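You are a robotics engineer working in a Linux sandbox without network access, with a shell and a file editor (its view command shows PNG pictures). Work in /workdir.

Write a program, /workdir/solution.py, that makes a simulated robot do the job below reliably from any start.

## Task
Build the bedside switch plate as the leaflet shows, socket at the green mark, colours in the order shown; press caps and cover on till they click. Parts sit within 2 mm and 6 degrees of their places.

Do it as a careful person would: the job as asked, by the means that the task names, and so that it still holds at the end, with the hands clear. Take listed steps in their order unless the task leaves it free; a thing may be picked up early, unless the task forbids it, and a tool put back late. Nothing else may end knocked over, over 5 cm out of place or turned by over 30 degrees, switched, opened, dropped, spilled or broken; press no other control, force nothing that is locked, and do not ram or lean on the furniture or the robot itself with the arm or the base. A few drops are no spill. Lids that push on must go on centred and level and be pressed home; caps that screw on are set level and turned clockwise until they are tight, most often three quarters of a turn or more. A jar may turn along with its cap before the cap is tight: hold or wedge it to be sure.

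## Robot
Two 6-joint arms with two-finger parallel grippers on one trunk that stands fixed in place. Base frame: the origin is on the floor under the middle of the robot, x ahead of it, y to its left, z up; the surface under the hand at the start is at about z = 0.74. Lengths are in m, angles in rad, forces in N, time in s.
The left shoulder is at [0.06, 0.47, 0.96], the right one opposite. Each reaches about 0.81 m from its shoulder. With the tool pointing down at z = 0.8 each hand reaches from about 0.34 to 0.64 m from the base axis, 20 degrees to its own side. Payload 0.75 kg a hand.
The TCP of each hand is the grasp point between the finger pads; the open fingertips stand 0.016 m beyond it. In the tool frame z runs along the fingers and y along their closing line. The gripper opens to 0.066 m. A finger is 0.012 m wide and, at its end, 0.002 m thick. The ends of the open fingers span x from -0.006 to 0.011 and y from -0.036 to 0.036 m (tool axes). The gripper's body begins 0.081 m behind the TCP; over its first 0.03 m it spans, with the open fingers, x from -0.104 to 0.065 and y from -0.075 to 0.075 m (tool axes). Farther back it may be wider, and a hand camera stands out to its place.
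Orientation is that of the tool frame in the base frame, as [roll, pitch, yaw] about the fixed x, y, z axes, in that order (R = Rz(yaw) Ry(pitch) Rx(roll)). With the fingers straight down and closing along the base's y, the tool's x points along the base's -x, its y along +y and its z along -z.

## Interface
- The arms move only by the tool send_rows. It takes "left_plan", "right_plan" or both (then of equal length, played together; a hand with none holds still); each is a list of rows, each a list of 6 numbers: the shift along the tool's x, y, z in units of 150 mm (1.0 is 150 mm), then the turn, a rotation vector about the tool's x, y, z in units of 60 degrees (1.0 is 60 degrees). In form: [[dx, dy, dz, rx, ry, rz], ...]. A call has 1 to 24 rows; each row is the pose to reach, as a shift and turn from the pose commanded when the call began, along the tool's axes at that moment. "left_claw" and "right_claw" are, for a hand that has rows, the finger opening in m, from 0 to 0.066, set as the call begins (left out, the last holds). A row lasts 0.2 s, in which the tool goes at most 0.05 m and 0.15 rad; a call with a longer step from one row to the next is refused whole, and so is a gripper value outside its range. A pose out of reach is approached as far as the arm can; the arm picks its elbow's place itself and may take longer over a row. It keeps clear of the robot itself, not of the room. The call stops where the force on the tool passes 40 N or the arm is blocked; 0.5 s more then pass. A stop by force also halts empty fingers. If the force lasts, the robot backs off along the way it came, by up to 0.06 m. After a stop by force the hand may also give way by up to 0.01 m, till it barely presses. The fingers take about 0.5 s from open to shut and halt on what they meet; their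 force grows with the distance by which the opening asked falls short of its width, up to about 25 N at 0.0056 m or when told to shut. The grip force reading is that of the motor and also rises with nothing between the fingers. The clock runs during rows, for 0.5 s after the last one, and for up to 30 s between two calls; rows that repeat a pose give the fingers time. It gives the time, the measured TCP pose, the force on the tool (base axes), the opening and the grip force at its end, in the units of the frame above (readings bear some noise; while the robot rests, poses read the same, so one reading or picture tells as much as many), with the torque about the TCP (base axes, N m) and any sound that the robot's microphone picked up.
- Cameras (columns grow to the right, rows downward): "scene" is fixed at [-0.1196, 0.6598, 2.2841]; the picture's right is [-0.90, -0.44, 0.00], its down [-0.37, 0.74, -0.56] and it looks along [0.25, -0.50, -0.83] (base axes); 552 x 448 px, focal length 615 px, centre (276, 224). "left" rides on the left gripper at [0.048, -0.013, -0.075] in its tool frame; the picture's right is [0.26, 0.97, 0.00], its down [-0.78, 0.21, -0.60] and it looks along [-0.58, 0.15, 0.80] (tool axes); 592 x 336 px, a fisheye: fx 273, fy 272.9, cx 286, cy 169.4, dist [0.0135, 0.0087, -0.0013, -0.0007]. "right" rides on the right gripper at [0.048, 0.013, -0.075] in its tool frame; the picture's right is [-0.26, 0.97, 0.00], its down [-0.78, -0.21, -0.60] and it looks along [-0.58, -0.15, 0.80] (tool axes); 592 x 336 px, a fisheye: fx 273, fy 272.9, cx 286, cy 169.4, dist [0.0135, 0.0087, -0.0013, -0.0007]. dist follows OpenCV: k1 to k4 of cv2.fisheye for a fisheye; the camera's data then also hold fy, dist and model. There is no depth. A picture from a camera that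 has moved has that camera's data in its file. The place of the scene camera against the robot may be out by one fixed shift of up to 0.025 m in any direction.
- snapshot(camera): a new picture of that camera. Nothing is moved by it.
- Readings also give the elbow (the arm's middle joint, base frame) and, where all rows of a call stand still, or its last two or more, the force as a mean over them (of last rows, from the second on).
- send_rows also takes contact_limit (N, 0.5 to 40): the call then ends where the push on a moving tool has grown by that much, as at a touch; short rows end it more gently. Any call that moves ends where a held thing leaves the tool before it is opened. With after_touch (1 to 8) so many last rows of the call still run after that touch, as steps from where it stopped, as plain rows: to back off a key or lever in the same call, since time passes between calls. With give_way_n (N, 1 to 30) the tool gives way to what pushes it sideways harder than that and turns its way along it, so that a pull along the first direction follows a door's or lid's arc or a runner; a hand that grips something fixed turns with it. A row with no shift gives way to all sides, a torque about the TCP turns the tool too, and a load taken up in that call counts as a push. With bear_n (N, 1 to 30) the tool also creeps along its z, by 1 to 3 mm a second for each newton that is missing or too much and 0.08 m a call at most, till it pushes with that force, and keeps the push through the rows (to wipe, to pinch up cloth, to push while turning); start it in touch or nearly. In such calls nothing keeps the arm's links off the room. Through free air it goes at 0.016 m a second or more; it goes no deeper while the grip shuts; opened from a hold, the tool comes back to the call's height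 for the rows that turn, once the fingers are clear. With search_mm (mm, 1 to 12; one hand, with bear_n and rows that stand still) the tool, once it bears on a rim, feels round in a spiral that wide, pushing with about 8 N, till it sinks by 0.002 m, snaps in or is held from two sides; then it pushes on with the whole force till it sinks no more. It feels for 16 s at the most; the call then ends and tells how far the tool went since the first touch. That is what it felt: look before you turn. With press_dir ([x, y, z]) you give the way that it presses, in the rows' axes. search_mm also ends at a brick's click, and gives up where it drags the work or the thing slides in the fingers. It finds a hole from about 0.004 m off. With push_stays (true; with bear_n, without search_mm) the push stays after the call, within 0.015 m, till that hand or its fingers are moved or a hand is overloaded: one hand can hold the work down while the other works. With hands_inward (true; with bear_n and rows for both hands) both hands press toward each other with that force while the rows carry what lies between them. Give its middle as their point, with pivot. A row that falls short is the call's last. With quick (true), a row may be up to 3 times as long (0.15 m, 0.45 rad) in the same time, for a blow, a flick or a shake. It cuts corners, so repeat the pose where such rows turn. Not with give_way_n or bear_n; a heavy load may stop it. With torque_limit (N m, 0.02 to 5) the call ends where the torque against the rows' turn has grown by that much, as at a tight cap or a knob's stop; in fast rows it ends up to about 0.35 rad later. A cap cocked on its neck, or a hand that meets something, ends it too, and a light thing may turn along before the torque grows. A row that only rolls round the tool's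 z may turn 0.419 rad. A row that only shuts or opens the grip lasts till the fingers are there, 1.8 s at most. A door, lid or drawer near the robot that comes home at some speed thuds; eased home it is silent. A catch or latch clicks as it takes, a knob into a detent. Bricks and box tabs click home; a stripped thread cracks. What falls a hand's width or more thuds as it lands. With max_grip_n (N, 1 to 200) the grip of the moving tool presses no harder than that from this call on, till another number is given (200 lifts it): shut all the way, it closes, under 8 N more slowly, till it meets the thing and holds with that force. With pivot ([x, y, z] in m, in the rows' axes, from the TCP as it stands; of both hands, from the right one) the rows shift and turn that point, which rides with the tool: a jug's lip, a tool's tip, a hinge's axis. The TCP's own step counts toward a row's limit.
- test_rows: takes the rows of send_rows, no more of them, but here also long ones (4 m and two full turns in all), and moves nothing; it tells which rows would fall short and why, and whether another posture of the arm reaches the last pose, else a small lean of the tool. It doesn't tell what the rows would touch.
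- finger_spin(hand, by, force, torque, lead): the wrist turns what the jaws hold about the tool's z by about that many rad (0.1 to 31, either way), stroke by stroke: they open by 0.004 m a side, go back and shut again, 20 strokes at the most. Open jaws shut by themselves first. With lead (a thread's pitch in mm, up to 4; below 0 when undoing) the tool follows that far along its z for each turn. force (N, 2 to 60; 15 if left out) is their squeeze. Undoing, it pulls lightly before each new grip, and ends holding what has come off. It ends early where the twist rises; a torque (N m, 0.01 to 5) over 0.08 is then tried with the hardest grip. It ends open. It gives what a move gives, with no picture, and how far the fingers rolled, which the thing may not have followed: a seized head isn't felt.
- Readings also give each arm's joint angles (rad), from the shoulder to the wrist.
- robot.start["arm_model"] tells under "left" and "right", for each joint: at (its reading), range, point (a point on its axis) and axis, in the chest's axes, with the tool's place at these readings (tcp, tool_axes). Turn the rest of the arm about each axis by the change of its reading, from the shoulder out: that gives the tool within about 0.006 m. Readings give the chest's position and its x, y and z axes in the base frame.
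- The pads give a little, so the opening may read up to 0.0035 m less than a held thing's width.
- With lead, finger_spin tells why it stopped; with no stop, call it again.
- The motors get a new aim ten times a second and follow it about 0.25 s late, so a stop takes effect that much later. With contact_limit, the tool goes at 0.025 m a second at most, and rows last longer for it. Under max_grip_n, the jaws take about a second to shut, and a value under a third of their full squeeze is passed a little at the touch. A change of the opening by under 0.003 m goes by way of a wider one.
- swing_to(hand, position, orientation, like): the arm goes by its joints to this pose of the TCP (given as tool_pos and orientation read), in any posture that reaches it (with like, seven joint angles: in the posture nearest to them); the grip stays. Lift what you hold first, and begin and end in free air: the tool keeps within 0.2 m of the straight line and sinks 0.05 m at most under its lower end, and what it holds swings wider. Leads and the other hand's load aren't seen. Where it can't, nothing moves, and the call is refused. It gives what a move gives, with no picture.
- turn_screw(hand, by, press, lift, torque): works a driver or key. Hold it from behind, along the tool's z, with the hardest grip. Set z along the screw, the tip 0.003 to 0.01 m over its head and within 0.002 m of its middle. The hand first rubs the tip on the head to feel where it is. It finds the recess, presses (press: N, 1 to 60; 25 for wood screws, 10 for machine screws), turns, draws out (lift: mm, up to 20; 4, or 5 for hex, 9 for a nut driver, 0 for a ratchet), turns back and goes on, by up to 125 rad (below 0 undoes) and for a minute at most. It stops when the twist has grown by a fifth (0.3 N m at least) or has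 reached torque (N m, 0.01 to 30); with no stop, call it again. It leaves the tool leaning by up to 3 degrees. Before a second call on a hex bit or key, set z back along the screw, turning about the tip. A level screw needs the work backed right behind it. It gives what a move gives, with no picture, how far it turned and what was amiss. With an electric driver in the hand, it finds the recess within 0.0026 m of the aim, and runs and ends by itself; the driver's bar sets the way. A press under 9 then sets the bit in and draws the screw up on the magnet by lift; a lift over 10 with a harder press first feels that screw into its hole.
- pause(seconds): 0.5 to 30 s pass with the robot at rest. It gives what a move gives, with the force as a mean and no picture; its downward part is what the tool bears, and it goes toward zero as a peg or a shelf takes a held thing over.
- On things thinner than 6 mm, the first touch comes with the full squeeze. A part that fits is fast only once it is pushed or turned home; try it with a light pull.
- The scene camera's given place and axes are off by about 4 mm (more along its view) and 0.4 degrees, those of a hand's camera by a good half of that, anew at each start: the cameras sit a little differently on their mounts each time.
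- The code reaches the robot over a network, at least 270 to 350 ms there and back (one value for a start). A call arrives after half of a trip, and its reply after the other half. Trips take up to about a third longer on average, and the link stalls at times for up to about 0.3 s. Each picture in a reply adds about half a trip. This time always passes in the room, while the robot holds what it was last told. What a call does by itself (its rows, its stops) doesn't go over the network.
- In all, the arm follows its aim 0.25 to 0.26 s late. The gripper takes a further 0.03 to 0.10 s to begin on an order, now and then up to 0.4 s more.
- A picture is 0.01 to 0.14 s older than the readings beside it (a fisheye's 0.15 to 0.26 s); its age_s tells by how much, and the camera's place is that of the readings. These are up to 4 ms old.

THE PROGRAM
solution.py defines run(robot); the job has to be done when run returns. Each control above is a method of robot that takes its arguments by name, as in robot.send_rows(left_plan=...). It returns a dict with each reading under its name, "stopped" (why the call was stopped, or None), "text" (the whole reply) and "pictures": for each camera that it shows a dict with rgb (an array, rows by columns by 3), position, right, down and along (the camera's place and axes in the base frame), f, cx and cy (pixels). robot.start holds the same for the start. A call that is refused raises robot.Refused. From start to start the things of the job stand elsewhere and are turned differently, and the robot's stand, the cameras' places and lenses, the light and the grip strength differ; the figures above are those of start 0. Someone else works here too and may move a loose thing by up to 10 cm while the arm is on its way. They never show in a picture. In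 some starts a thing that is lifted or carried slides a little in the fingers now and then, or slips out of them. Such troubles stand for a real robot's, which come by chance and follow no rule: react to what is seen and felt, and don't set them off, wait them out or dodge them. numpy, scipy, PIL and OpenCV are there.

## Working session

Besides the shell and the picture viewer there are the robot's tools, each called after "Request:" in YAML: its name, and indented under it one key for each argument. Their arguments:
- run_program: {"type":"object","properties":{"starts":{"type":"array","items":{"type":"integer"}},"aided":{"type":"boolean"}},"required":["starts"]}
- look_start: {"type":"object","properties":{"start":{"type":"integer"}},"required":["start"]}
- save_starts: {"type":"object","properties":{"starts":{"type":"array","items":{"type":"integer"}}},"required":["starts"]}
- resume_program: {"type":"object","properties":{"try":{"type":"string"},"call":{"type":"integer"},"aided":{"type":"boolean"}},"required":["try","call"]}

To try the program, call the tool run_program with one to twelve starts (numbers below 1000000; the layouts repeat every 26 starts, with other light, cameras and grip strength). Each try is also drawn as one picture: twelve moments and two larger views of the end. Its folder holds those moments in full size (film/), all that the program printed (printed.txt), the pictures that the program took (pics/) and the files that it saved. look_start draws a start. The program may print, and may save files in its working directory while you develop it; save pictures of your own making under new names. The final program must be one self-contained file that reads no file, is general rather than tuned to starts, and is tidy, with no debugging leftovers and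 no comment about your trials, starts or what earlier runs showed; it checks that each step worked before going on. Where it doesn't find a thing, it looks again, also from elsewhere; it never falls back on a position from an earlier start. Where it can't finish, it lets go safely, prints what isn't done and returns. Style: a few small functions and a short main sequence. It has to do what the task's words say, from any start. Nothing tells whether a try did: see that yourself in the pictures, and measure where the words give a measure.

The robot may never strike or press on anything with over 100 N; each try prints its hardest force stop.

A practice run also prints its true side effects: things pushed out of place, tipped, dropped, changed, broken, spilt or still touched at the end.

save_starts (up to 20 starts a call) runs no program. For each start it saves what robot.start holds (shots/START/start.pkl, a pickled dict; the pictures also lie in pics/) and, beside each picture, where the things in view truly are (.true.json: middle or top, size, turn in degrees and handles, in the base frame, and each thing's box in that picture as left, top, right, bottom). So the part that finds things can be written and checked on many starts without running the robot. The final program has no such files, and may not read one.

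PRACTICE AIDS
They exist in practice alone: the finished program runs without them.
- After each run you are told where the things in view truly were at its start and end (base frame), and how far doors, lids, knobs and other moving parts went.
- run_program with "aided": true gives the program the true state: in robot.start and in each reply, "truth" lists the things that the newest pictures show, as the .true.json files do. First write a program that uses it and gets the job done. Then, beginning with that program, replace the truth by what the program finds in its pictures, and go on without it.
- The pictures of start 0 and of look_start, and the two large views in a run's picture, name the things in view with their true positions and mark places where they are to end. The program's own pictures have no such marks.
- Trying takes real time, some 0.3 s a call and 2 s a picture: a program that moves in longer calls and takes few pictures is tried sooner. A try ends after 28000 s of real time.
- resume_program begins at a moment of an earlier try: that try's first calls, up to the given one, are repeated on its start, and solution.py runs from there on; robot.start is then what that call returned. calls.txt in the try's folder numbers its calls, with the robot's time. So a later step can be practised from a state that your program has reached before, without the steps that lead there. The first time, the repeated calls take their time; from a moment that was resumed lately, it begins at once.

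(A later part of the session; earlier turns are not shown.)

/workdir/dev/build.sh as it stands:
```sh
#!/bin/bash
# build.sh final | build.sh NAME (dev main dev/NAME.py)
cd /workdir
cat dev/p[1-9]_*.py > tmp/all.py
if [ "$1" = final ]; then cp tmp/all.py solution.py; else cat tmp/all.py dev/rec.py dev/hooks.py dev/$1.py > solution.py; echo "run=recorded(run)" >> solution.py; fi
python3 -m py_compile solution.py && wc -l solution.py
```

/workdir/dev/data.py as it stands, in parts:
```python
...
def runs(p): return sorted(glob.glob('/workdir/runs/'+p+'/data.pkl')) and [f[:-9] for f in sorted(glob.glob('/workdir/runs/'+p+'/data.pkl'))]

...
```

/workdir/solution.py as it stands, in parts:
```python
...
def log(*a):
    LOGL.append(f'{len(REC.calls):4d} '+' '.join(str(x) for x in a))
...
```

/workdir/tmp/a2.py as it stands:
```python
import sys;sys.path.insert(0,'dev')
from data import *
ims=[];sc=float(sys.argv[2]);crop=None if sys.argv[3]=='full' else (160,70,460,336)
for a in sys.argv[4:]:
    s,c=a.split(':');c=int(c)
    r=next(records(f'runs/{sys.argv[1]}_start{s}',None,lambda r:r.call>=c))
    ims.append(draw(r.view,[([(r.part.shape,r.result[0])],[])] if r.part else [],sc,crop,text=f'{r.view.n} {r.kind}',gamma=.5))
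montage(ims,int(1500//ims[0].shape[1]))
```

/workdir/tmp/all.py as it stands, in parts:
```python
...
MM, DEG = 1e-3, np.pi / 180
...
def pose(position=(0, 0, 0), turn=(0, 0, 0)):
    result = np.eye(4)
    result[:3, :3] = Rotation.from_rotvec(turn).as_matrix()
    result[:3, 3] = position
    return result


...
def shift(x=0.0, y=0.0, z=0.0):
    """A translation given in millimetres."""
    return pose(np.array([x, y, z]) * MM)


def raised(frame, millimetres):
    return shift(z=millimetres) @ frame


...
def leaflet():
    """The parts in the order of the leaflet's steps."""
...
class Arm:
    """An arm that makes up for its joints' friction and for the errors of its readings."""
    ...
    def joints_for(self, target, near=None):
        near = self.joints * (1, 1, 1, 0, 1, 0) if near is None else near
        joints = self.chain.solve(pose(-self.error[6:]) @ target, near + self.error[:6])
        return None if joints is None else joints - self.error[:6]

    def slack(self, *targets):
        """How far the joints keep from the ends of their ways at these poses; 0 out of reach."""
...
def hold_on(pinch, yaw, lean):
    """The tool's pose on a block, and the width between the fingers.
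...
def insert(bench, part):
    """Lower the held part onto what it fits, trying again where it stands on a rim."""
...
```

View /workdir/runs/026_start159/film.png

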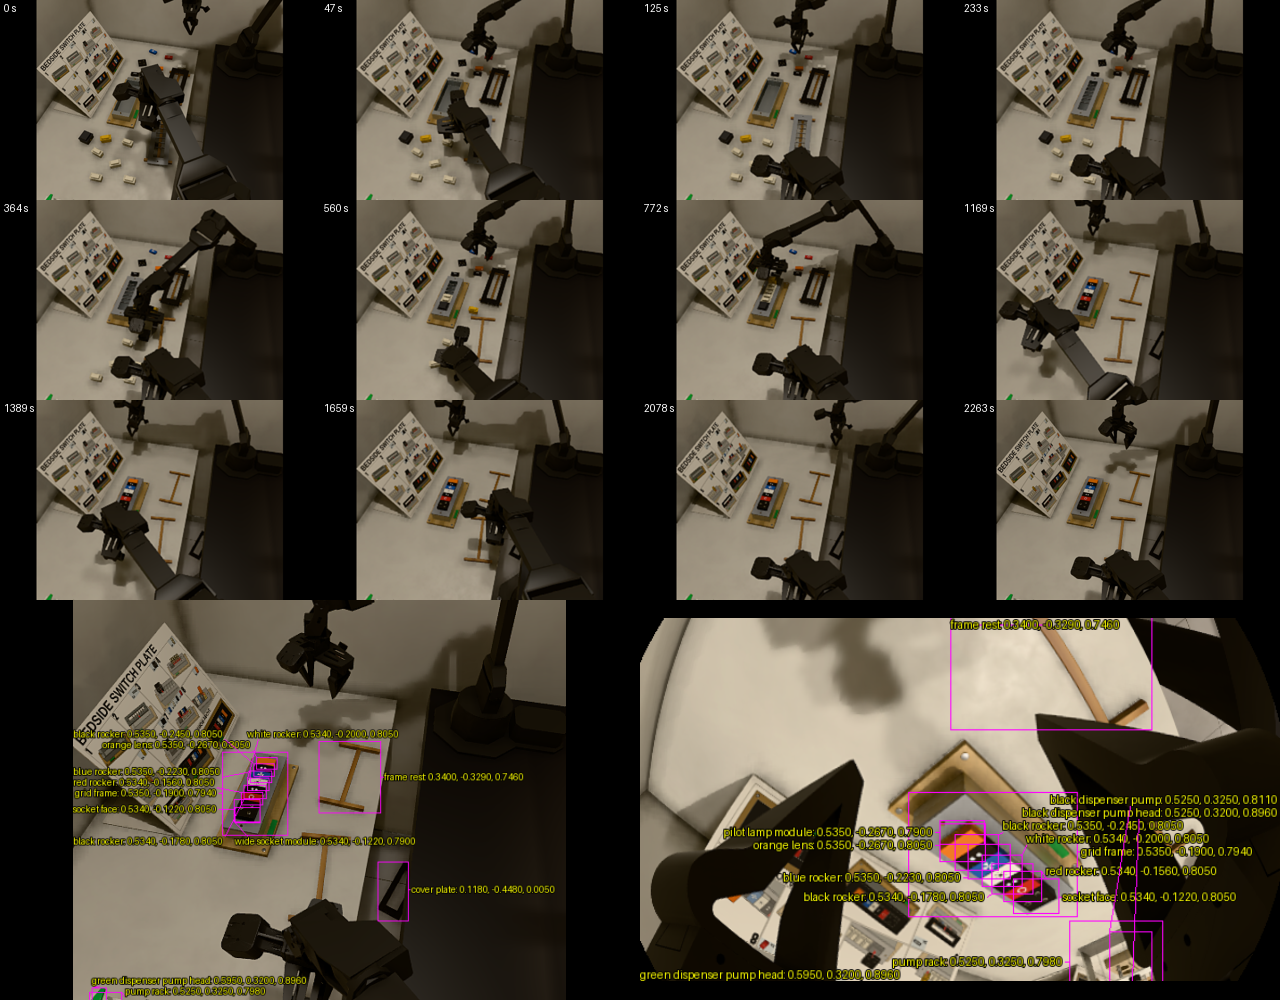

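```bash
cd /workdir; cat > tmp/replay.py <<'E'
# replay.py RUN FROM TO [snap]: solution.py that repeats calls FROM+1..TO and prints truth on the box
import sys,pickle
st,calls=pickle.load(open(f'runs/{sys.argv[1]}/log.pkl','rb'))
C=[c[:2] for c in calls[int(sys.argv[2]):int(sys.argv[3])]]
open('solution.py','w').write(f'''
C={C!r}
def show(i,r):
    o=[]
    for t in r.get('truth') or []:
        if 'yaw' in t and 'centre' in t and t['centre'][2]>.78 and 'pump' not in t['name']:
            z0=.802 if 'cover' in t['name'] else .794 if 'frame' in t['name'] else .79 if 'module' in t['name'] else .805
            if 'cover' in t['name'] or abs(t['centre'][2]-z0)>.0005 or t.get('tilt'): o.append((t['name'][:7],t['centre'],t['yaw'],t.get('tilt')))
    print(i,r.get('right_tool_pos'),r.get('right_opening'),r['text'].partition('heard:')[2][:30],o)
def run(robot):
    show({sys.argv[2]},robot.start)
    for i,(n,k) in enumerate(C):
        r=getattr(robot,n)(**k);show({sys.argv[2]}+i+1,r)
        if {len(sys.argv)>4} and n!='snapshot': robot.snapshot(camera='right')
''')
E
python3 tmp/replay.py 026_start20 488 501
```

```text
(no output)
```

Request:
resume_program:
  try: "026_start20"
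  call: 488
  aided: true

```text
start 20: the program ran to its end; ended at 1015 s after 13 calls; force stops 0; side effects: none; picture: runs/027_start20/film.png
truly, at the start (base frame, m): grid frame middle [0.311, -0.055, 0.754], turned -100.0 degrees; wide socket module middle [0.607, 0.106, 0.757], turned -116.0 degrees; pilot lamp module middle [0.519, 0.0, 0.757], turned -109.0 degrees; switch module middle [0.431, 0.02, 0.757], turned -90.0 degrees; switch module middle [0.459, 0.089, 0.757], turned -96.0 degrees; switch module middle [0.41, 0.135, 0.757], turned -107.0 degrees; switch module middle [0.298, 0.154, 0.757], turned -106.0 degrees; switch module middle [0.586, 0.181, 0.757], turned -70.0 degrees; socket face middle [0.516, -0.457, 0.746], turned -67.0 degrees; orange lens middle [0.433, -0.444, 0.746], turned -79.0 degrees; red rocker middle [0.439, -0.543, 0.746], turned -119.0 degrees; black rocker middle [0.53, -0.397, 0.746], turned -84.0 degrees; white rocker middle [0.279, -0.49, 0.746], turned -91.0 degrees; blue rocker middle [0.538, -0.531, 0.746], turned -85.0 degrees; black rocker middle [0.449, -0.383, 0.746], turned -78.0 degrees; cover plate middle [0.316, -0.331, 0.757], turned -84.0 degrees
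truly, at the end (base frame, m): grid frame middle [0.485, -0.19, 0.794], turned -90.0 degrees; wide socket module middle [0.484, -0.123, 0.79], turned -90.0 degrees; pilot lamp module middle [0.485, -0.268, 0.79], turned -89.0 degrees; switch module middle [0.484, -0.156, 0.79], turned -90.0 degrees; switch module middle [0.484, -0.245, 0.79], turned -90.0 degrees; switch module middle [0.484, -0.201, 0.79], turned -90.0 degrees; switch module middle [0.484, -0.223, 0.79], turned -90.0 degrees; switch module middle [0.484, -0.179, 0.79], turned -90.0 degrees; socket face middle [0.484, -0.123, 0.805], turned -90.0 degrees; orange lens middle [0.485, -0.268, 0.805], turned -88.0 degrees; red rocker middle [0.484, -0.156, 0.805], turned -90.0 degrees; black rocker middle [0.484, -0.179, 0.805], turned -90.0 degrees; white rocker middle [0.484, -0.201, 0.805], turned -90.0 degrees; blue rocker middle [0.484, -0.223, 0.805], turned -90.0 degrees; black rocker middle [0.484, -0.245, 0.805], turned -90.0 degrees; cover plate middle [0.485, -0.19, 0.803], turned -90.0 degrees
488 [0.283, -0.3314, 0.7775] 0.0211  []
489 [0.4554, -0.1911, 0.8694] 0.0211  [('cover p', [0.487, -0.192, 0.851], -90.0, 12)]
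490 None None  [('cover p', [0.487, -0.192, 0.851], -90.0, 12)]
491 [0.4549, -0.1894, 0.8526] 0.0211  [('cover p', [0.486, -0.191, 0.834], -90.0, 12)]
492 None None  [('cover p', [0.486, -0.191, 0.834], -90.0, 12)]
493 [0.4557, -0.1901, 0.8437] 0.0211  [('cover p', [0.487, -0.192, 0.826], -90.0, 12)]
494 None None  [('cover p', [0.487, -0.192, 0.825], -90.0, 12)]
495 [0.4561, -0.1908, 0.8342] 0.0211  [('cover p', [0.488, -0.192, 0.816], -90.0, 12)]
496 [0.4524, -0.1862, 0.8327] 0.0211  [('pilot l', [0.484, -0.268, 0.791], -90.0, 2), ('switch ', [0.484, -0.245, 0.791], -90.0, 0), ('orange ', [0.484, -0.267, 0.806], -89.0, 2), ('black r', [0.484, -0.245, 0.806], -90.0, 0), ('cover p', [0.484, -0.188, 0.815], -90.0, 12)]
497 [0.4527, -0.1868, 0.832] 0.0211  [('cover p', [0.484, -0.188, 0.814], -90.0, 11)]
498 [0.4525, -0.1866, 0.8324] 0.03  [('cover p', [0.485, -0.19, 0.803], -90.0, 0)]
499 [0.4537, -0.1878, 0.8611] 0.03  [('cover p', [0.485, -0.19, 0.803], -90.0, 0)]
500 [0.4422, -0.189, 0.8819] 0.066  [('cover p', [0.485, -0.19, 0.803], -90.0, 0)]
501 None None  [('cover p', [0.485, -0.19, 0.803], -90.0, 0)]
```

```bash
cd /workdir; python3 - <<'E'
import cv2,numpy as np
ims=[]
for n in ('494','501','503','508'):
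    im=cv2.imread(f'runs/026_start20/pics/{n}_right.png')
    if im is None: print(n);continue
    im=(255*(im/255.)**.6).astype(np.uint8)
    ims.append(cv2.resize(im[0:336,80:520],None,fx=1.8,fy=1.8,interpolation=cv2.INTER_CUBIC))
while len(ims)<4: ims.append(ims[0]*0)
cv2.imwrite('tmp/a.png',np.vstack([np.hstack(ims[:2]),np.hstack(ims[2:])]))
E
python3 - <<'E'
import pickle
st,calls=pickle.load(open('/workdir/runs/026_start20/log.pkl','rb'))
for i in range(492,501):
    r=calls[i][2];print(i+1,r.get('right_tool_pos'),r.get('right_opening'),r['text'].partition('heard:')[2][:30])
E
```

```text
494
501
503
508
493 [0.4562, -0.1905, 0.8433] 0.0211 
494 None None 
495 [0.4563, -0.1906, 0.834] 0.0211 
496 [0.4521, -0.1865, 0.8318] 0.0211 
497 [0.4523, -0.1865, 0.8305] 0.0211 
498 [0.4502, -0.1857, 0.8296] 0.0298 
499 [0.4533, -0.1882, 0.8596] 0.0302 
500 [0.4419, -0.1889, 0.8818] 0.066 
501 None None [ WARN:0@0.006] global loadsave.cpp:275 findDecoder imread_('runs/026_start20/pics/494_right.png'): can't open/read file: check file path/integrity
[ WARN:0@0.006] global loadsave.cpp:275 findDecoder imread_('runs/026_start20/pics/501_right.png'): can't open/read file: check file path/integrity
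[ WARN:0@0.006] global loadsave.cpp:275 findDecoder imread_('runs/026_start20/pics/503_right.png'): can't open/read file: check file path/integrity
[ WARN:0@0.006] global loadsave.cpp:275 findDecoder imread_('runs/026_start20/pics/508_right.png'): can't open/read file: check file path/integrity
Traceback (most recent call last):
  File "<stdin>", line 8, in <module>
IndexError: list index out of range
```

View /workdir/tmp/a.png

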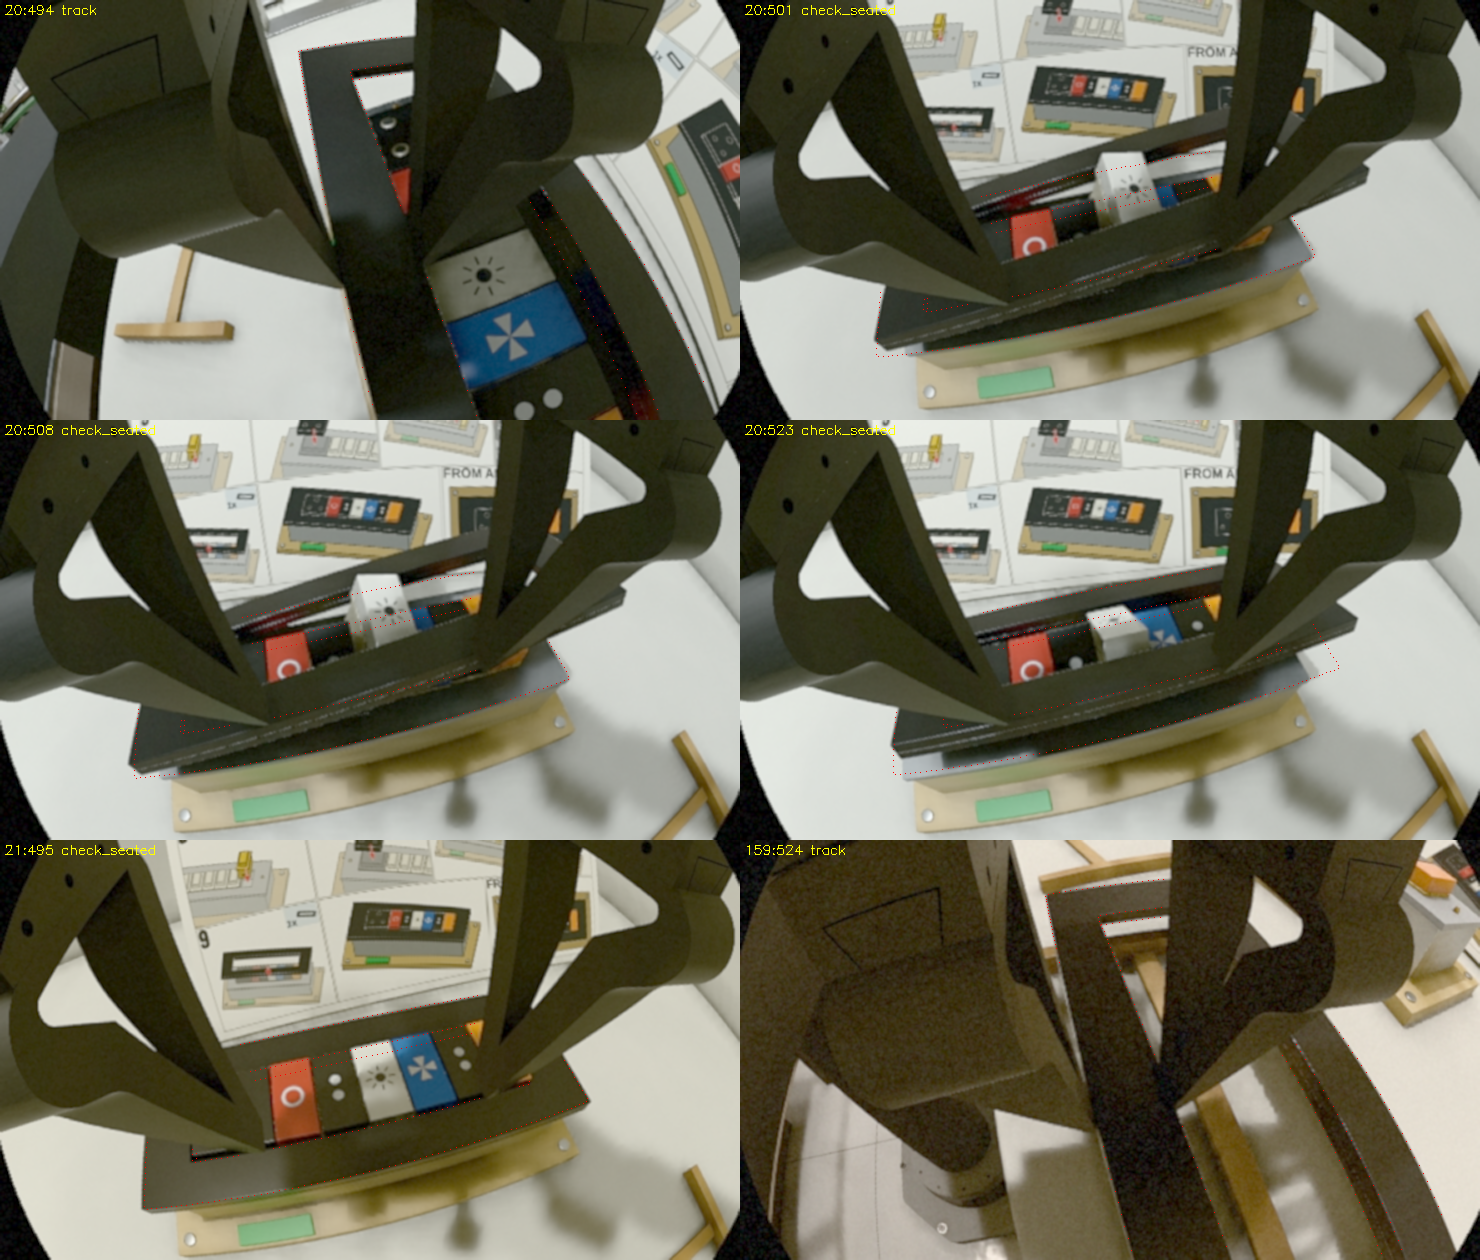

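```bash
cd /workdir; python3 tmp/replay.py 026_start20 498 501 s; sed -i "s/^    for i,(n,k) in enumerate(C):/    show('snap',robot.snapshot(camera='right'))\n    for i,(n,k) in enumerate(C):/" solution.py
```

```text
(no output)
```

Request:
resume_program:
  try: "026_start20"
  call: 498
  aided: true

```text
start 20: the program ran to its end; ended at 1019 s after 6 calls; force stops 0; side effects: none; picture: runs/028_start20/film.png
truly, at the start (base frame, m): grid frame middle [0.311, -0.055, 0.754], turned -100.0 degrees; wide socket module middle [0.607, 0.106, 0.757], turned -116.0 degrees; pilot lamp module middle [0.519, 0.0, 0.757], turned -109.0 degrees; switch module middle [0.431, 0.02, 0.757], turned -90.0 degrees; switch module middle [0.459, 0.089, 0.757], turned -96.0 degrees; switch module middle [0.41, 0.135, 0.757], turned -107.0 degrees; switch module middle [0.298, 0.154, 0.757], turned -106.0 degrees; switch module middle [0.586, 0.181, 0.757], turned -70.0 degrees; socket face middle [0.516, -0.457, 0.746], turned -67.0 degrees; orange lens middle [0.433, -0.444, 0.746], turned -79.0 degrees; red rocker middle [0.439, -0.543, 0.746], turned -119.0 degrees; black rocker middle [0.53, -0.397, 0.746], turned -84.0 degrees; white rocker middle [0.279, -0.49, 0.746], turned -91.0 degrees; blue rocker middle [0.538, -0.531, 0.746], turned -85.0 degrees; black rocker middle [0.449, -0.383, 0.746], turned -78.0 degrees; cover plate middle [0.316, -0.331, 0.757], turned -84.0 degrees
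truly, at the end (base frame, m): grid frame middle [0.485, -0.191, 0.794], turned -90.0 degrees; wide socket module middle [0.484, -0.123, 0.79], turned -90.0 degrees; switch module middle [0.493, -0.204, 0.814], turned -89.0 degrees; switch module middle [0.495, -0.178, 0.814], turned -92.0 degrees; socket face middle [0.484, -0.123, 0.805], turned -90.0 degrees; orange lens middle [0.484, -0.269, 0.805], turned -90.0 degrees; red rocker middle [0.484, -0.157, 0.805], turned -90.0 degrees; black rocker middle [0.495, -0.178, 0.829], turned -92.0 degrees; white rocker middle [0.49, -0.21, 0.828], turned -88.0 degrees; blue rocker middle [0.484, -0.224, 0.805], turned -90.0 degrees; black rocker middle [0.484, -0.246, 0.805], turned -90.0 degrees; cover plate middle [0.489, -0.205, 0.829], turned -97.0 degrees; blue dispenser pump head middle [0.405, 0.32, 0.896], slid to -0.0 (shut 0.0, open 0.011); blue dispenser pump middle [0.405, 0.325, 0.811], turned -90.0 degrees; brass thumb nut middle [0.295, 0.32, 0.747], turned 90.0 degrees; frame rest middle [0.311, -0.055, 0.746], turned -100.0 degrees
truly, parts that move: blue dispenser pump head slides from 0 (shut) to 11 (open) mm: -0 at the start, -0 to -0 on the way, -0 at the end; black dispenser pump head slides from 0 (shut) to 11 (open) mm: -0 at the start, -0 to -0 on the way, -0 at the end
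498 [0.4502, -0.1858, 0.8296] 0.0298  [('black r', [0.486, -0.178, 0.806], -90.0, 1), ('cover p', [0.485, -0.188, 0.81], -90.0, 7)]
snap None None  [('black r', [0.486, -0.178, 0.806], -90.0, 1), ('cover p', [0.485, -0.188, 0.81], -90.0, 7), ('leaflet', [0.692, -0.25, 0.873], -96.0, 0)]
499 [0.4534, -0.1879, 0.8594] 0.0302  [('black r', [0.488, -0.18, 0.832], -90.0, 7), ('white r', [0.488, -0.203, 0.832], -90.0, 7), ('cover p', [0.488, -0.19, 0.837], -90.0, 14), ('leaflet', [0.692, -0.25, 0.873], -96.0, 0)]
500 [0.4415, -0.1894, 0.8817] 0.066  [('switch ', [0.493, -0.204, 0.814], -89.0, 27), ('black r', [0.495, -0.178, 0.829], -92.0, 1), ('white r', [0.49, -0.21, 0.828], -88.0, 27), ('cover p', [0.489, -0.205, 0.829], -97.0, 25)]
501 None None  [('switch ', [0.493, -0.204, 0.814], -89.0, 27), ('switch ', [0.495, -0.178, 0.814], -92.0, 1), ('black r', [0.495, -0.178, 0.829], -92.0, 1), ('white r', [0.49, -0.21, 0.828], -88.0, 27), ('cover p', [0.489, -0.205, 0.829], -97.0, 25)]
```

```bash
cd /workdir; dev/build.sh m3; cat > tmp/r1.py <<'E'
import sys,pickle,glob,numpy as np
for d in sorted(glob.glob('runs/'+sys.argv[1])):
    try: st,calls=pickle.load(open(f'{d}/log.pkl','rb'))
    except Exception: continue
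    for i,(n,k,r) in enumerate(calls):
        if i>300 and .028<k.get('right_claw',0)<.033 and len(k['right_plan'])==3:
            o=[]
            for j in (i-3,i-2,i-1,i):
                t=[t for t in calls[j][2].get('truth') or [] if 'cover' in t['name']]
                if t: t=t[0];z=t['centre'][2]*1e3-802;s=23.9*np.sin(np.radians(t['tilt']));o.append('%.0f/%.0f x%d'%(z+s,z-s,t['centre'][0]*1e3%50-35))
            print(d[5:],o)
E
timeout 500 python3 tmp/r1.py '02[345]*'; sed -n 1,40p tmp/dry.py; cat dev/data.py
```

```text
1408 solution.py
023_start61 ['18/8 x-1', '18/18 x-5', '19/19 x-5', '7/5 x-1']
023_start86 ['-45/-45 x-16', '-45/-45 x-16', '-45/-45 x-16', '-45/-45 x-16']
023_start86 ['19/9 x0', '14/14 x7', '15/15 x7', '14/2 x7']
023_start90 ['17/7 x0', '16/16 x6', '16/16 x6', '15/3 x7']
023_start91 ['18/8 x-1', '17/17 x-5', '16/16 x-5', '1/1 x0']
023_start92 ['-45/-45 x-31', '-45/-45 x-31', '-45/-45 x-31', '-45/-45 x-31']
023_start92 ['19/9 x0', '13/13 x-1', '13/13 x-1', '11/7 x0']
023_start93 ['21/11 x3', '21/11 x-1', '21/11 x-1', '1/1 x0']
023_start94 ['19/9 x0', '15/15 x-4', '16/16 x-4', '9/5 x-1']
024_start104 ['19/9 x1', '19/9 x-1', '19/9 x-1', '1/1 x-2']
024_start105 ['19/9 x3', '18/8 x-1', '18/8 x0', '1/1 x-1']
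024_start108 ['19/9 x4', '19/9 x0', '19/9 x0', '1/1 x0']
024_start118 ['-45/-45 x-31', '-45/-45 x-31', '-45/-45 x-31', '-45/-45 x-31']
024_start118 ['20/10 x3', '20/10 x0', '20/10 x-1', '1/1 x0']
024_start88 ['-45/-45 x-33', '-45/-45 x-33', '-45/-45 x-33', '-45/-45 x-33']
024_start88 ['20/10 x2', '20/10 x-1', '20/10 x-1', '1/1 x0']
024_start89 ['20/10 x2', '20/10 x-1', '20/10 x-1', '1/1 x0']
024_start90 ['20/10 x1', '19/9 x-1', '18/8 x-1', '1/1 x0']
024_start95 ['20/10 x4', '21/11 x-1', '21/11 x-1', '1/1 x0']
024_start96 ['-45/-45 x-30', '-45/-45 x-30', '-45/-45 x-30', '-45/-45 x-30']
024_start96 ['20/10 x2', '20/10 x-1', '19/9 x-1', '0/0 x0']
024_start97 ['19/9 x2', '19/9 x-1', '19/9 x-1', '1/1 x0']
025_start107 ['19/9 x0', '19/9 x-1', '19/9 x-1', '1/1 x0']
025_start113 ['20/10 x2', '20/10 x-1', '20/10 x-1', '1/1 x-1']
025_start114 ['-45/-45 x-33', '-45/-45 x-33', '-45/-45 x-33', '-45/-45 x-33']
025_start114 ['17/7 x2', '18/8 x-1', '17/7 x-1', '1/1 x-1']
025_start116 ['20/10 x2', '20/10 x-1', '20/10 x-1', '1/1 x-2']
025_start130 ['20/10 x2', '20/10 x-1', '20/10 x-1', '1/1 x-2']
025_start133 ['19/9 x2', '19/9 x0', '20/10 x0', '1/1 x0']
025_start144 ['-45/-45 x-31', '-45/-45 x-31', '-45/-45 x-31', '-45/-45 x-31']
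025_start144 ['20/10 x3', '20/10 x0', '20/10 x0', '1/1 x0']
025_start27 ['18/8 x2', '19/9 x-1', '19/9 x-1', '1/1 x0']
025_start29 ['19/9 x3', '19/9 x0', '19/9 x0', '1/1 x0']
025_start30 ['19/9 x3', '18/8 x0', '19/9 x0', '1/1 x-1']
025_start35 ['-45/-45 x-27', '-45/-45 x-27', '-45/-45 x-27', '-45/-45 x-27']
025_start35 ['21/11 x3', '20/10 x0', '21/11 x0', '1/1 x0']
# dry run with a kinematic stand-in and stubbed vision: finds crashes and reach problems
import sys;sys.path.insert(0,'dev')
from replay import *
import time
for s in sys.argv[1:]:
    G=load();globals().update({k:v for k,v in G.items() if k!='__name__'})
    R=Offline.__new__(Offline);R.start=pickle.load(open(f'shots/{s}/start.pkl','rb'));R.log=[];R.i=0;R.fake=True;R.last=dict(R.start,stopped=None,text='');R.pics=dict(R.start['pictures']);R.aim={}
    T={}
    for f in glob.glob(f'shots/{s}/pics/*.true.json'):
        d=json.load(open(f));d=d if isinstance(d,list) else d.get('things',d)
        for t in d:
            if 'centre' in t: T[(t['name'],tuple(np.round(t['centre'],3)))]=t
    bx=[t['centre'][0]+.08 for t in T.values() if t['name']=='blue dispenser pump head'];box=pose((.535 if int(s) in (3,12) else .485,-.19,.74),(0,0,-np.pi/2))
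    sh={0:(-15,144,-1),1:(56,114,-6),2:(-71,118,-1),3:(30,150,0),4:(46,107,8),5:(-113,139,1),6:(-17,106,-7),7:(22,146,3),8:(-31,107,2),9:(119,132,7),10:(70,105,-9),11:(25,116,-1),12:(-111,105,-1),13:(31,120,-2),14:(87,101,-7),15:(-39,130,-6),16:(73,113,-11),17:(85,130,7),18:(14,106,-4),19:(-14,131,-5)}[int(s)]
    G['find_sheet']=lambda *a:[(SHEET_WITH_MARGIN,box@shift(*sh[:2])@spin(sh[2]*DEG)@pose(turn=(62*DEG,0,0)))]
    G['sightings']=lambda v,p,*a,**k:[(.8,pose((*t['centre'][:2],.74+.012*p.plate),(0,0,t['yaw']*DEG))) for t in T.values() if p.name in t['name']]
    def fb(arm,st): arm.move(st[0],opening=66);return box,arm.look()
    G['find_box']=fb;G['likeness']=lambda *a:1
    View.align=lambda s,*a,**k:(np.zeros(6),.8,np.eye(6)*1e7);View.candidates=lambda *a,**k:[];View.mask_fingers=lambda *a:0
    CL=[];W=[0];op=G['pick']
    def pk(b,part,arm,hold,width): W[0]=hold_on(part.pinch,yaw_of(hold)-askew(yaw_of(hold)),0)[1];return op(b,part,arm,hold,width)
    G['pick']=pk
    def pr(b,part,d,o=G['press']): o(b,part,d);b.right.clicks+=part.clicks;return True
    G['press']=pr
    ld=lambda s,j:s.lead.mean(0)*[1,norm(s.chain.forward(j)[0][:2,3]-s.chain.pivots[1,:2])/.5,1,1,1,1]
    def send(s,aims,opening=None):
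        for a in aims:
            j=s.chain.solve(a,s.joints)
            if j is not None: CL.append((clearance(apply(s.chain.forward(j-ld(s,j))[0],hand_points(s.opening*1e3)),[(SHEET,G['find_sheet']()[0][1])]),sum(p.seated for p in G['B'].parts)))
            if j is None: G['log']('NOTE aim unreachable',s.side,a[:3,3])
            else: s.joints=j
        s.joints=s.joints-ld(s,s.joints);s.aim=aims[-1];s.reply=dict(s.reply,text='heard: snap')
        s.clicked=True
        if opening is not None: s.opening=opening or (W[0]-1.2)*MM
    Arm.send=send;Arm.read=(lambda o:lambda s,r:None if getattr(s,'aim',None) is not None else o(s,r))(Arm.read)
    t0=time.time();G['run'](R);L=G['LOGL']
    print(s,'%ds'%(time.time()-t0),'cl%d@%d'%(min(CL)[0]*1e3,min(CL)[1]),sum(p.seated for p in G['B'].parts),' '.join(l.split(' [')[0].split()[-1][0]+'%d'%round(np.degrees(np.arccos(-float(l.split('] ')[-2].split()[-1])))) for l in L if ' PICK' in l),[l[5:] for l in L if 'TROUBLE' in l or 'NOTE a' in l][:4],flush=True)
    if 'Traceback' in L[-1]: print('\n'.join(l for l in L[-1].split('During')[0].split('\n') if '^' not in l)[-700:])
    if os.environ.get('V'):
        i=[k for k,l in enumerate(L) if 'PICK '+os.environ['V'] in l][0]
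# from data import *: program globals + records(run, kinds) with .view, .truth (pose of the part in my frame), .part
import sys;sys.path.insert(0,'/workdir/dev')
from replay import *
G=load(os.environ.get('SRC','solution.py'));globals().update({k:v for k,v in G.items() if k not in('__name__','log')})
from types import SimpleNamespace as NS
def records(d,kinds=None,test=lambda r:True):
    D=pickle.load(open(d+'/data.pkl','rb'));st,calls=pickle.load(open(d+'/log.pkl','rb'))
    snaps=[c[2] for c in calls if c[0]=='snapshot']
    files=sorted((f for f in glob.glob(d+'/pics/*.png') if '/000_' not in f),key=lambda f:int(f.split('/')[-1].split('_')[0]))
    bx=[t['centre'][0]+.08 for r in [st]+snaps for t in r.get('truth') or [] if t['name']=='blue dispenser pump head']
    TB=pose((bx[0] if bx else .485,-.19,.74),(0,0,-np.pi/2))
    for i,(r,s,f) in enumerate(zip(D,snaps,files)):
        r=NS(**r);r.i=i;r.run=d.split('start')[-1]
        if r.kind=='extra' or kinds and r.kind not in kinds: continue
        P=leaflet()
        for p,(a,b) in zip(P,r.parts): p.pose,p.seated=a,b
        r.parts=P;r.part=P[r.part] if hasattr(r,'part') else None
        if not test(r): continue
        p=dict(s['pictures'][r.side]);p['rgb']=cv2.imread(f)[:,:,::-1];r.picture=p
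        v=r.view=View(p,r.camera);v.mask_fingers(r.tool,r.opening);v.n=f'{r.run}:{r.call}'
        M=np.eye(4) if r.box is None else r.box@inv(TB)
        r.all=[];tl={}
        for t in s.get('truth') or []:
            q=[q for q in P if q.name in t['name']]
            if q and 'yaw' in t: r.all.append((q[0].name,M@pose(t['centre'],(0,0,t['yaw']*DEG))@pose((0,0,-q[0].shape.height/2))));tl[id(r.all[-1][1])]=t.get('tilt')
        if r.part: r.truth=min([a for n,a in r.all if n==r.part.name],key=lambda a:norm(gap(a,r.prior)[:3]),default=None)
        if r.part: r.tilt=tl.get(id(r.truth))
        r.bench=Bench.__new__(Bench);r.bench.parts=P;r.bench.box=r.box;r.bench.fixed=[(BOX,r.box)]
        yield r
def runs(p): return sorted(glob.glob('/workdir/runs/'+p+'/data.pkl')) and [f[:-9] for f in sorted(glob.glob('/workdir/runs/'+p+'/data.pkl'))]

def holds(d):
    seqs=[];last=None
    for r in records(d,('track','locate')):
        if r.kind=='track':
            if last!='track': seqs.append([])
            seqs[-1].append(r)
        last=r.kind
    return seqs
```

```bash
cd /workdir; cat > tmp/r2.py <<'E'
import sys;sys.path.insert(0,'dev')
from data import *
for d in runs('02[456]*'):
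    D=pickle.load(open(d+'/data.pkl','rb'));D=[r for r in D if r.get('side')=='right' and r.get('box') is not None];r=D[-1]
    if r['box'][0,3]<.51: continue
    st,calls=pickle.load(open(d+'/log.pkl','rb'))
    arm=Arm(NS(start=st),'right');arm.error=r['error'];c=leaflet()[-1];o=[]
    for roll in (12,16,20,24):
        e=shift(2.5,-22.7,18+47.8*np.sin(roll*DEG))@pose(turn=(-roll*DEG,3*DEG,0))@shift(y=23.9)
        t=r['box']@c.seat@e@hold_on(c.pinch,0,0)[0]
        o.append([round(arm.slack(x),2) for x in (t,raised(t,30),t@shift(z=-55))])
    print(d[-12:],round(r['box'][0,3],3),o,np.round(arm.joints_for(t),2) if arm.joints_for(t) is not None else None)
E
python3 tmp/r2.py | sed 's/np.float64//g'; python3 - <<'E'
import pickle,glob
o={}
for d in sorted(glob.glob('/workdir/runs/02[1-6]*/data.pkl')):
    D=[r for r in pickle.load(open(d,'rb')) if r.get('box') is not None]
    if D: o.setdefault(int(d.split('start')[1].split('/')[0])%26,[]).append(round(float(D[-1]['box'][0,3]),3))
print(sorted(o.items()))
E
```

```text
024_start107 0.53 [[(0.61), (0.56), (0.42)], [(0.48), (0.43), (0.19)], [(0.33), (0.26), 0], [(0.11), 0, 0]] [ 0.48  1.12  0.46  0.23  1.9  -1.02]
/024_start90 0.526 [[(0.63), (0.59), (0.45)], [(0.51), (0.46), (0.24)], [(0.36), (0.3), 0], [(0.17), (0.05), 0]] [ 0.5   1.1   0.52  0.18  1.85 -1.04]
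025_start107 0.531 [[(0.64), (0.6), (0.47)], [(0.53), (0.48), (0.28)], [(0.39), (0.33), 0], [(0.21), (0.12), 0]] [ 0.48  1.07  0.56  0.22  1.83 -1.03]
025_start116 0.526 [[(0.63), (0.59), (0.46)], [(0.51), (0.46), (0.25)], [(0.37), (0.31), 0], [(0.17), (0.07), 0]] [ 0.5   1.09  0.52  0.18  1.85 -1.03]
025_start133 0.531 [[(0.64), (0.6), (0.46)], [(0.52), (0.47), (0.26)], [(0.38), (0.32), 0], [(0.19), (0.09), 0]] [ 0.48  1.08  0.54  0.22  1.84 -1.03]
/025_start29 0.528 [[(0.6), (0.55), (0.41)], [(0.47), (0.42), (0.17)], [(0.32), (0.24), 0], [(0.09), 0, 0]] [ 0.48  1.14  0.44  0.23  1.91 -1.02]
026_start159 0.531 [[(0.63), (0.58), (0.45)], [(0.51), (0.45), (0.23)], [(0.36), (0.29), 0], [(0.16), (0.03), 0]] [ 0.48  1.1   0.51  0.23  1.86 -1.04]
[(0, [0.491, 0.491, 0.491, 0.491]), (1, [0.485, 0.484, 0.482]), (2, [0.474, 0.474]), (3, [0.53, 0.531, 0.531, 0.528, 0.531]), (4, [0.481, 0.481, 0.481, 0.482]), (5, [0.49]), (6, [0.474, 0.475]), (7, [0.484]), (8, [0.47, 0.47]), (9, [0.481, 0.482, 0.483, 0.481, 0.483, 0.483, 0.483, 0.48, 0.483, 0.483, 0.481, 0.481]), (10, [0.482, 0.481, 0.481]), (11, [0.474, 0.474]), (12, [0.526, 0.526, 0.526]), (13, [0.485]), (14, [0.491, 0.491, 0.49]), (15, [0.48, 0.48]), (16, [0.482]), (17, [0.496]), (18, [0.478]), (19, [0.484]), (20, [0.484]), (21, [0.487]), (22, [0.475]), (23, [0.471]), (24, [0.479]), (25, [0.479])]
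```

```bash
cd /workdir; awk '$1>=130 && $1<=235' runs/026_start165/dev.txt | grep -E 'PLAN|PICK|TROUBLE|SIGHT|locate|NOTE' | cut -c1-210
```

```text
 137 NOTE p9:1:0
 137 PLAN switch module left lean30 s-3 yaw-90 [354 -53] room 63 26 slack 0.55 0.58
 137 PICK switch module left [625 148 740 0 0 -102] z [0.489 -0.105 -0.866] 21.800000000000004
 140 TROUBLE it is not where it was seen
 140 locate 0.44 [-6.9 34.2 1.2 0.1 -0.0 9.2]
 140 NOTE recover
 143 PLAN switch module left lean40 s-4 yaw-90 [370 -53] room 59 22 slack 0.33 0.61
 143 PICK switch module left [659 147 741 0 -0 -93] z [0.643 -0.034 -0.765] 21.800000000000004
 145 locate 0.44 [2.4 9.6 -0.9 -0.2 0.3 7.4]
 147 TROUBLE it is not where it was seen
 147 locate 0.29 [0.3 0.5 -1.6 -0.1 0.0 1.1]
 147 NOTE recover
 150 SIGHT switch module 
 170 SIGHT switch module 56[714 141 -102] 46[425 175 -121] 46[425 175 -121] 44[418 3 -86] 43[302 154 -74] 43[714 143 -94] 38[419 82 -66] 20[408 77 -64]
 170 PLAN switch module left lean55 s14 yaw-90 [481 92] room 63 14 slack 0.14 1.15
 170 PICK switch module left [714 141 740 0 0 -102] z [0.802 -0.167 -0.573] 21.800000000000004
 172 TROUBLE it is not where it was seen
 172 locate 0.61 [4.7 32.9 0.6 -0.1 -0.7 -0.2]
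 172 NOTE recover
 175 TROUBLE no hand reaches the switch module
 175 NOTE recover
 178 SIGHT switch module 
 198 SIGHT switch module 54[715 141 -101] 47[425 175 -120] 47[425 175 -121] 44[418 3 -84] 39[303 155 -73] 39[303 155 -73] 37[419 82 -65] 37[717 148 -104] 36[419 82 -65] 23[410 78 -63] 22[422 170 -113] 20[715 13
 198 PLAN switch module left lean55 s14 yaw-90 [481 92] room 63 14 slack 0.12 1.14
 198 PICK switch module left [715 141 740 0 -0 -101] z [0.804 -0.160 -0.573] 21.800000000000004
 200 TROUBLE it is not where it was seen
 200 locate 0.56 [6.4 34.6 0.9 -0.1 -0.3 -0.4]
 200 NOTE recover
 203 TROUBLE no hand reaches the switch module
 203 NOTE recover
 206 SIGHT switch module 
 226 SIGHT switch module 54[714 141 -102] 45[418 4 -86] 43[425 175 -120] 39[716 148 -103] 39[419 82 -64] 38[302 154 -73] 38[422 177 -119] 38[302 154 -73] 32[423 171 -119] 27[412 79 -65] 19[715 138 -78]
 226 PLAN switch module left lean55 s14 yaw-90 [481 92] room 63 14 slack 0.15 1.14
 226 PICK switch module left [714 141 740 0 0 -102] z [0.803 -0.164 -0.573] 21.800000000000004
 228 locate 0.65 [5.8 9.9 2.0 -0.2 0.1 -0.1]
 230 locate 0.58 [-1.3 0.6 -0.8 0.1 0.1 1.1]
 230 TROUBLE out of the left arm's reach
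```

```bash
cd /workdir; python3 tmp/a2.py 026 1.25 full 165:140 165:147 165:172 165:200 165:228 165:230; awk '$1>=170 && $1<=174 || $1>=226 && $1<=232' runs/026_start165/dev.txt | grep -v -E 'SIGHT|PLAN|PICK' | cut -c1-200
```

```text
 170 cal left 0.00 [0.0 0.0 0.0 0.0 0.0 0.0] [-4 10 -3 -15 -14 30 -17 1 14]
 170 SURVEY 45s switch m[714 141 -102]; switch m[426 174 -121]; switch m[418 3 -84]; switch m[304 153 -72]; switch m[419 82 -65]; lamp mod[543 -2 -83]; socket f[514 -468 -67]; red rock[449 -559 -76]; 
 171 move l [643.9 155.4 800.2] miss [0.2 -0.6 1.5 0.0 -0.2 0.2] F [-11 6 9] o66.0
 172 cal left 0.00 [0.0 0.0 0.0 0.0 0.0 0.0] [-4 10 -3 -15 -14 30 -17 1 14]
 172 TROUBLE it is not where it was seen
 172 locate 0.61 [4.7 32.9 0.6 -0.1 -0.7 -0.2]
 172 NOTE recover
 174 move l [644.9 154.8 836.9] miss [1.7 -1.4 6.7 -0.3 -0.7 -0.2] F [14 -8 -10] o66.0
 226 cal left 0.00 [0.0 0.0 0.0 0.0 0.0 0.0] [-1 12 -8 -18 -11 34 -16 2 14]
 226 SURVEY 52s switch m[714 141 -102]; switch m[426 174 -121]; switch m[418 3 -84]; switch m[304 153 -72]; switch m[419 82 -65]; lamp mod[543 -2 -83]; socket f[514 -468 -67]; red rock[449 -559 -76]; 
 227 move l [644.2 155.4 800.4] miss [0.2 -0.5 2.3 -0.2 -0.0 -0.0] F [-7 4 7] o66.0
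 228 cal left 0.00 [0.0 0.0 0.0 0.0 0.0 0.0] [-1 12 -8 -18 -11 34 -16 2 14]
 228 locate 0.65 [5.8 9.9 2.0 -0.2 0.1 -0.1]
 229 move l [681.0 142.0 782.5] miss [-0.9 1.0 -0.1 0.2 0.2 0.1] F [-14 9 9] o40.0
 230 cal left 0.00 [0.0 0.0 0.0 0.0 0.0 0.0] [-1 12 -8 -18 -11 34 -16 2 14]
 230 locate 0.58 [-1.3 0.6 -0.8 0.1 0.1 1.1]
 230 TROUBLE out of the left arm's reach
 231 move l [241.2 224.0 926.6] miss [0.8 -1.9 1.5 -0.0 -0.1 0.1] F [9 -9 -3] o66.0
 232 move r [375.0 -391.1 945.7] miss [1.1 -0.8 0.0 0.2 -0.0 0.1] F [2 0 -8] o66.0
```

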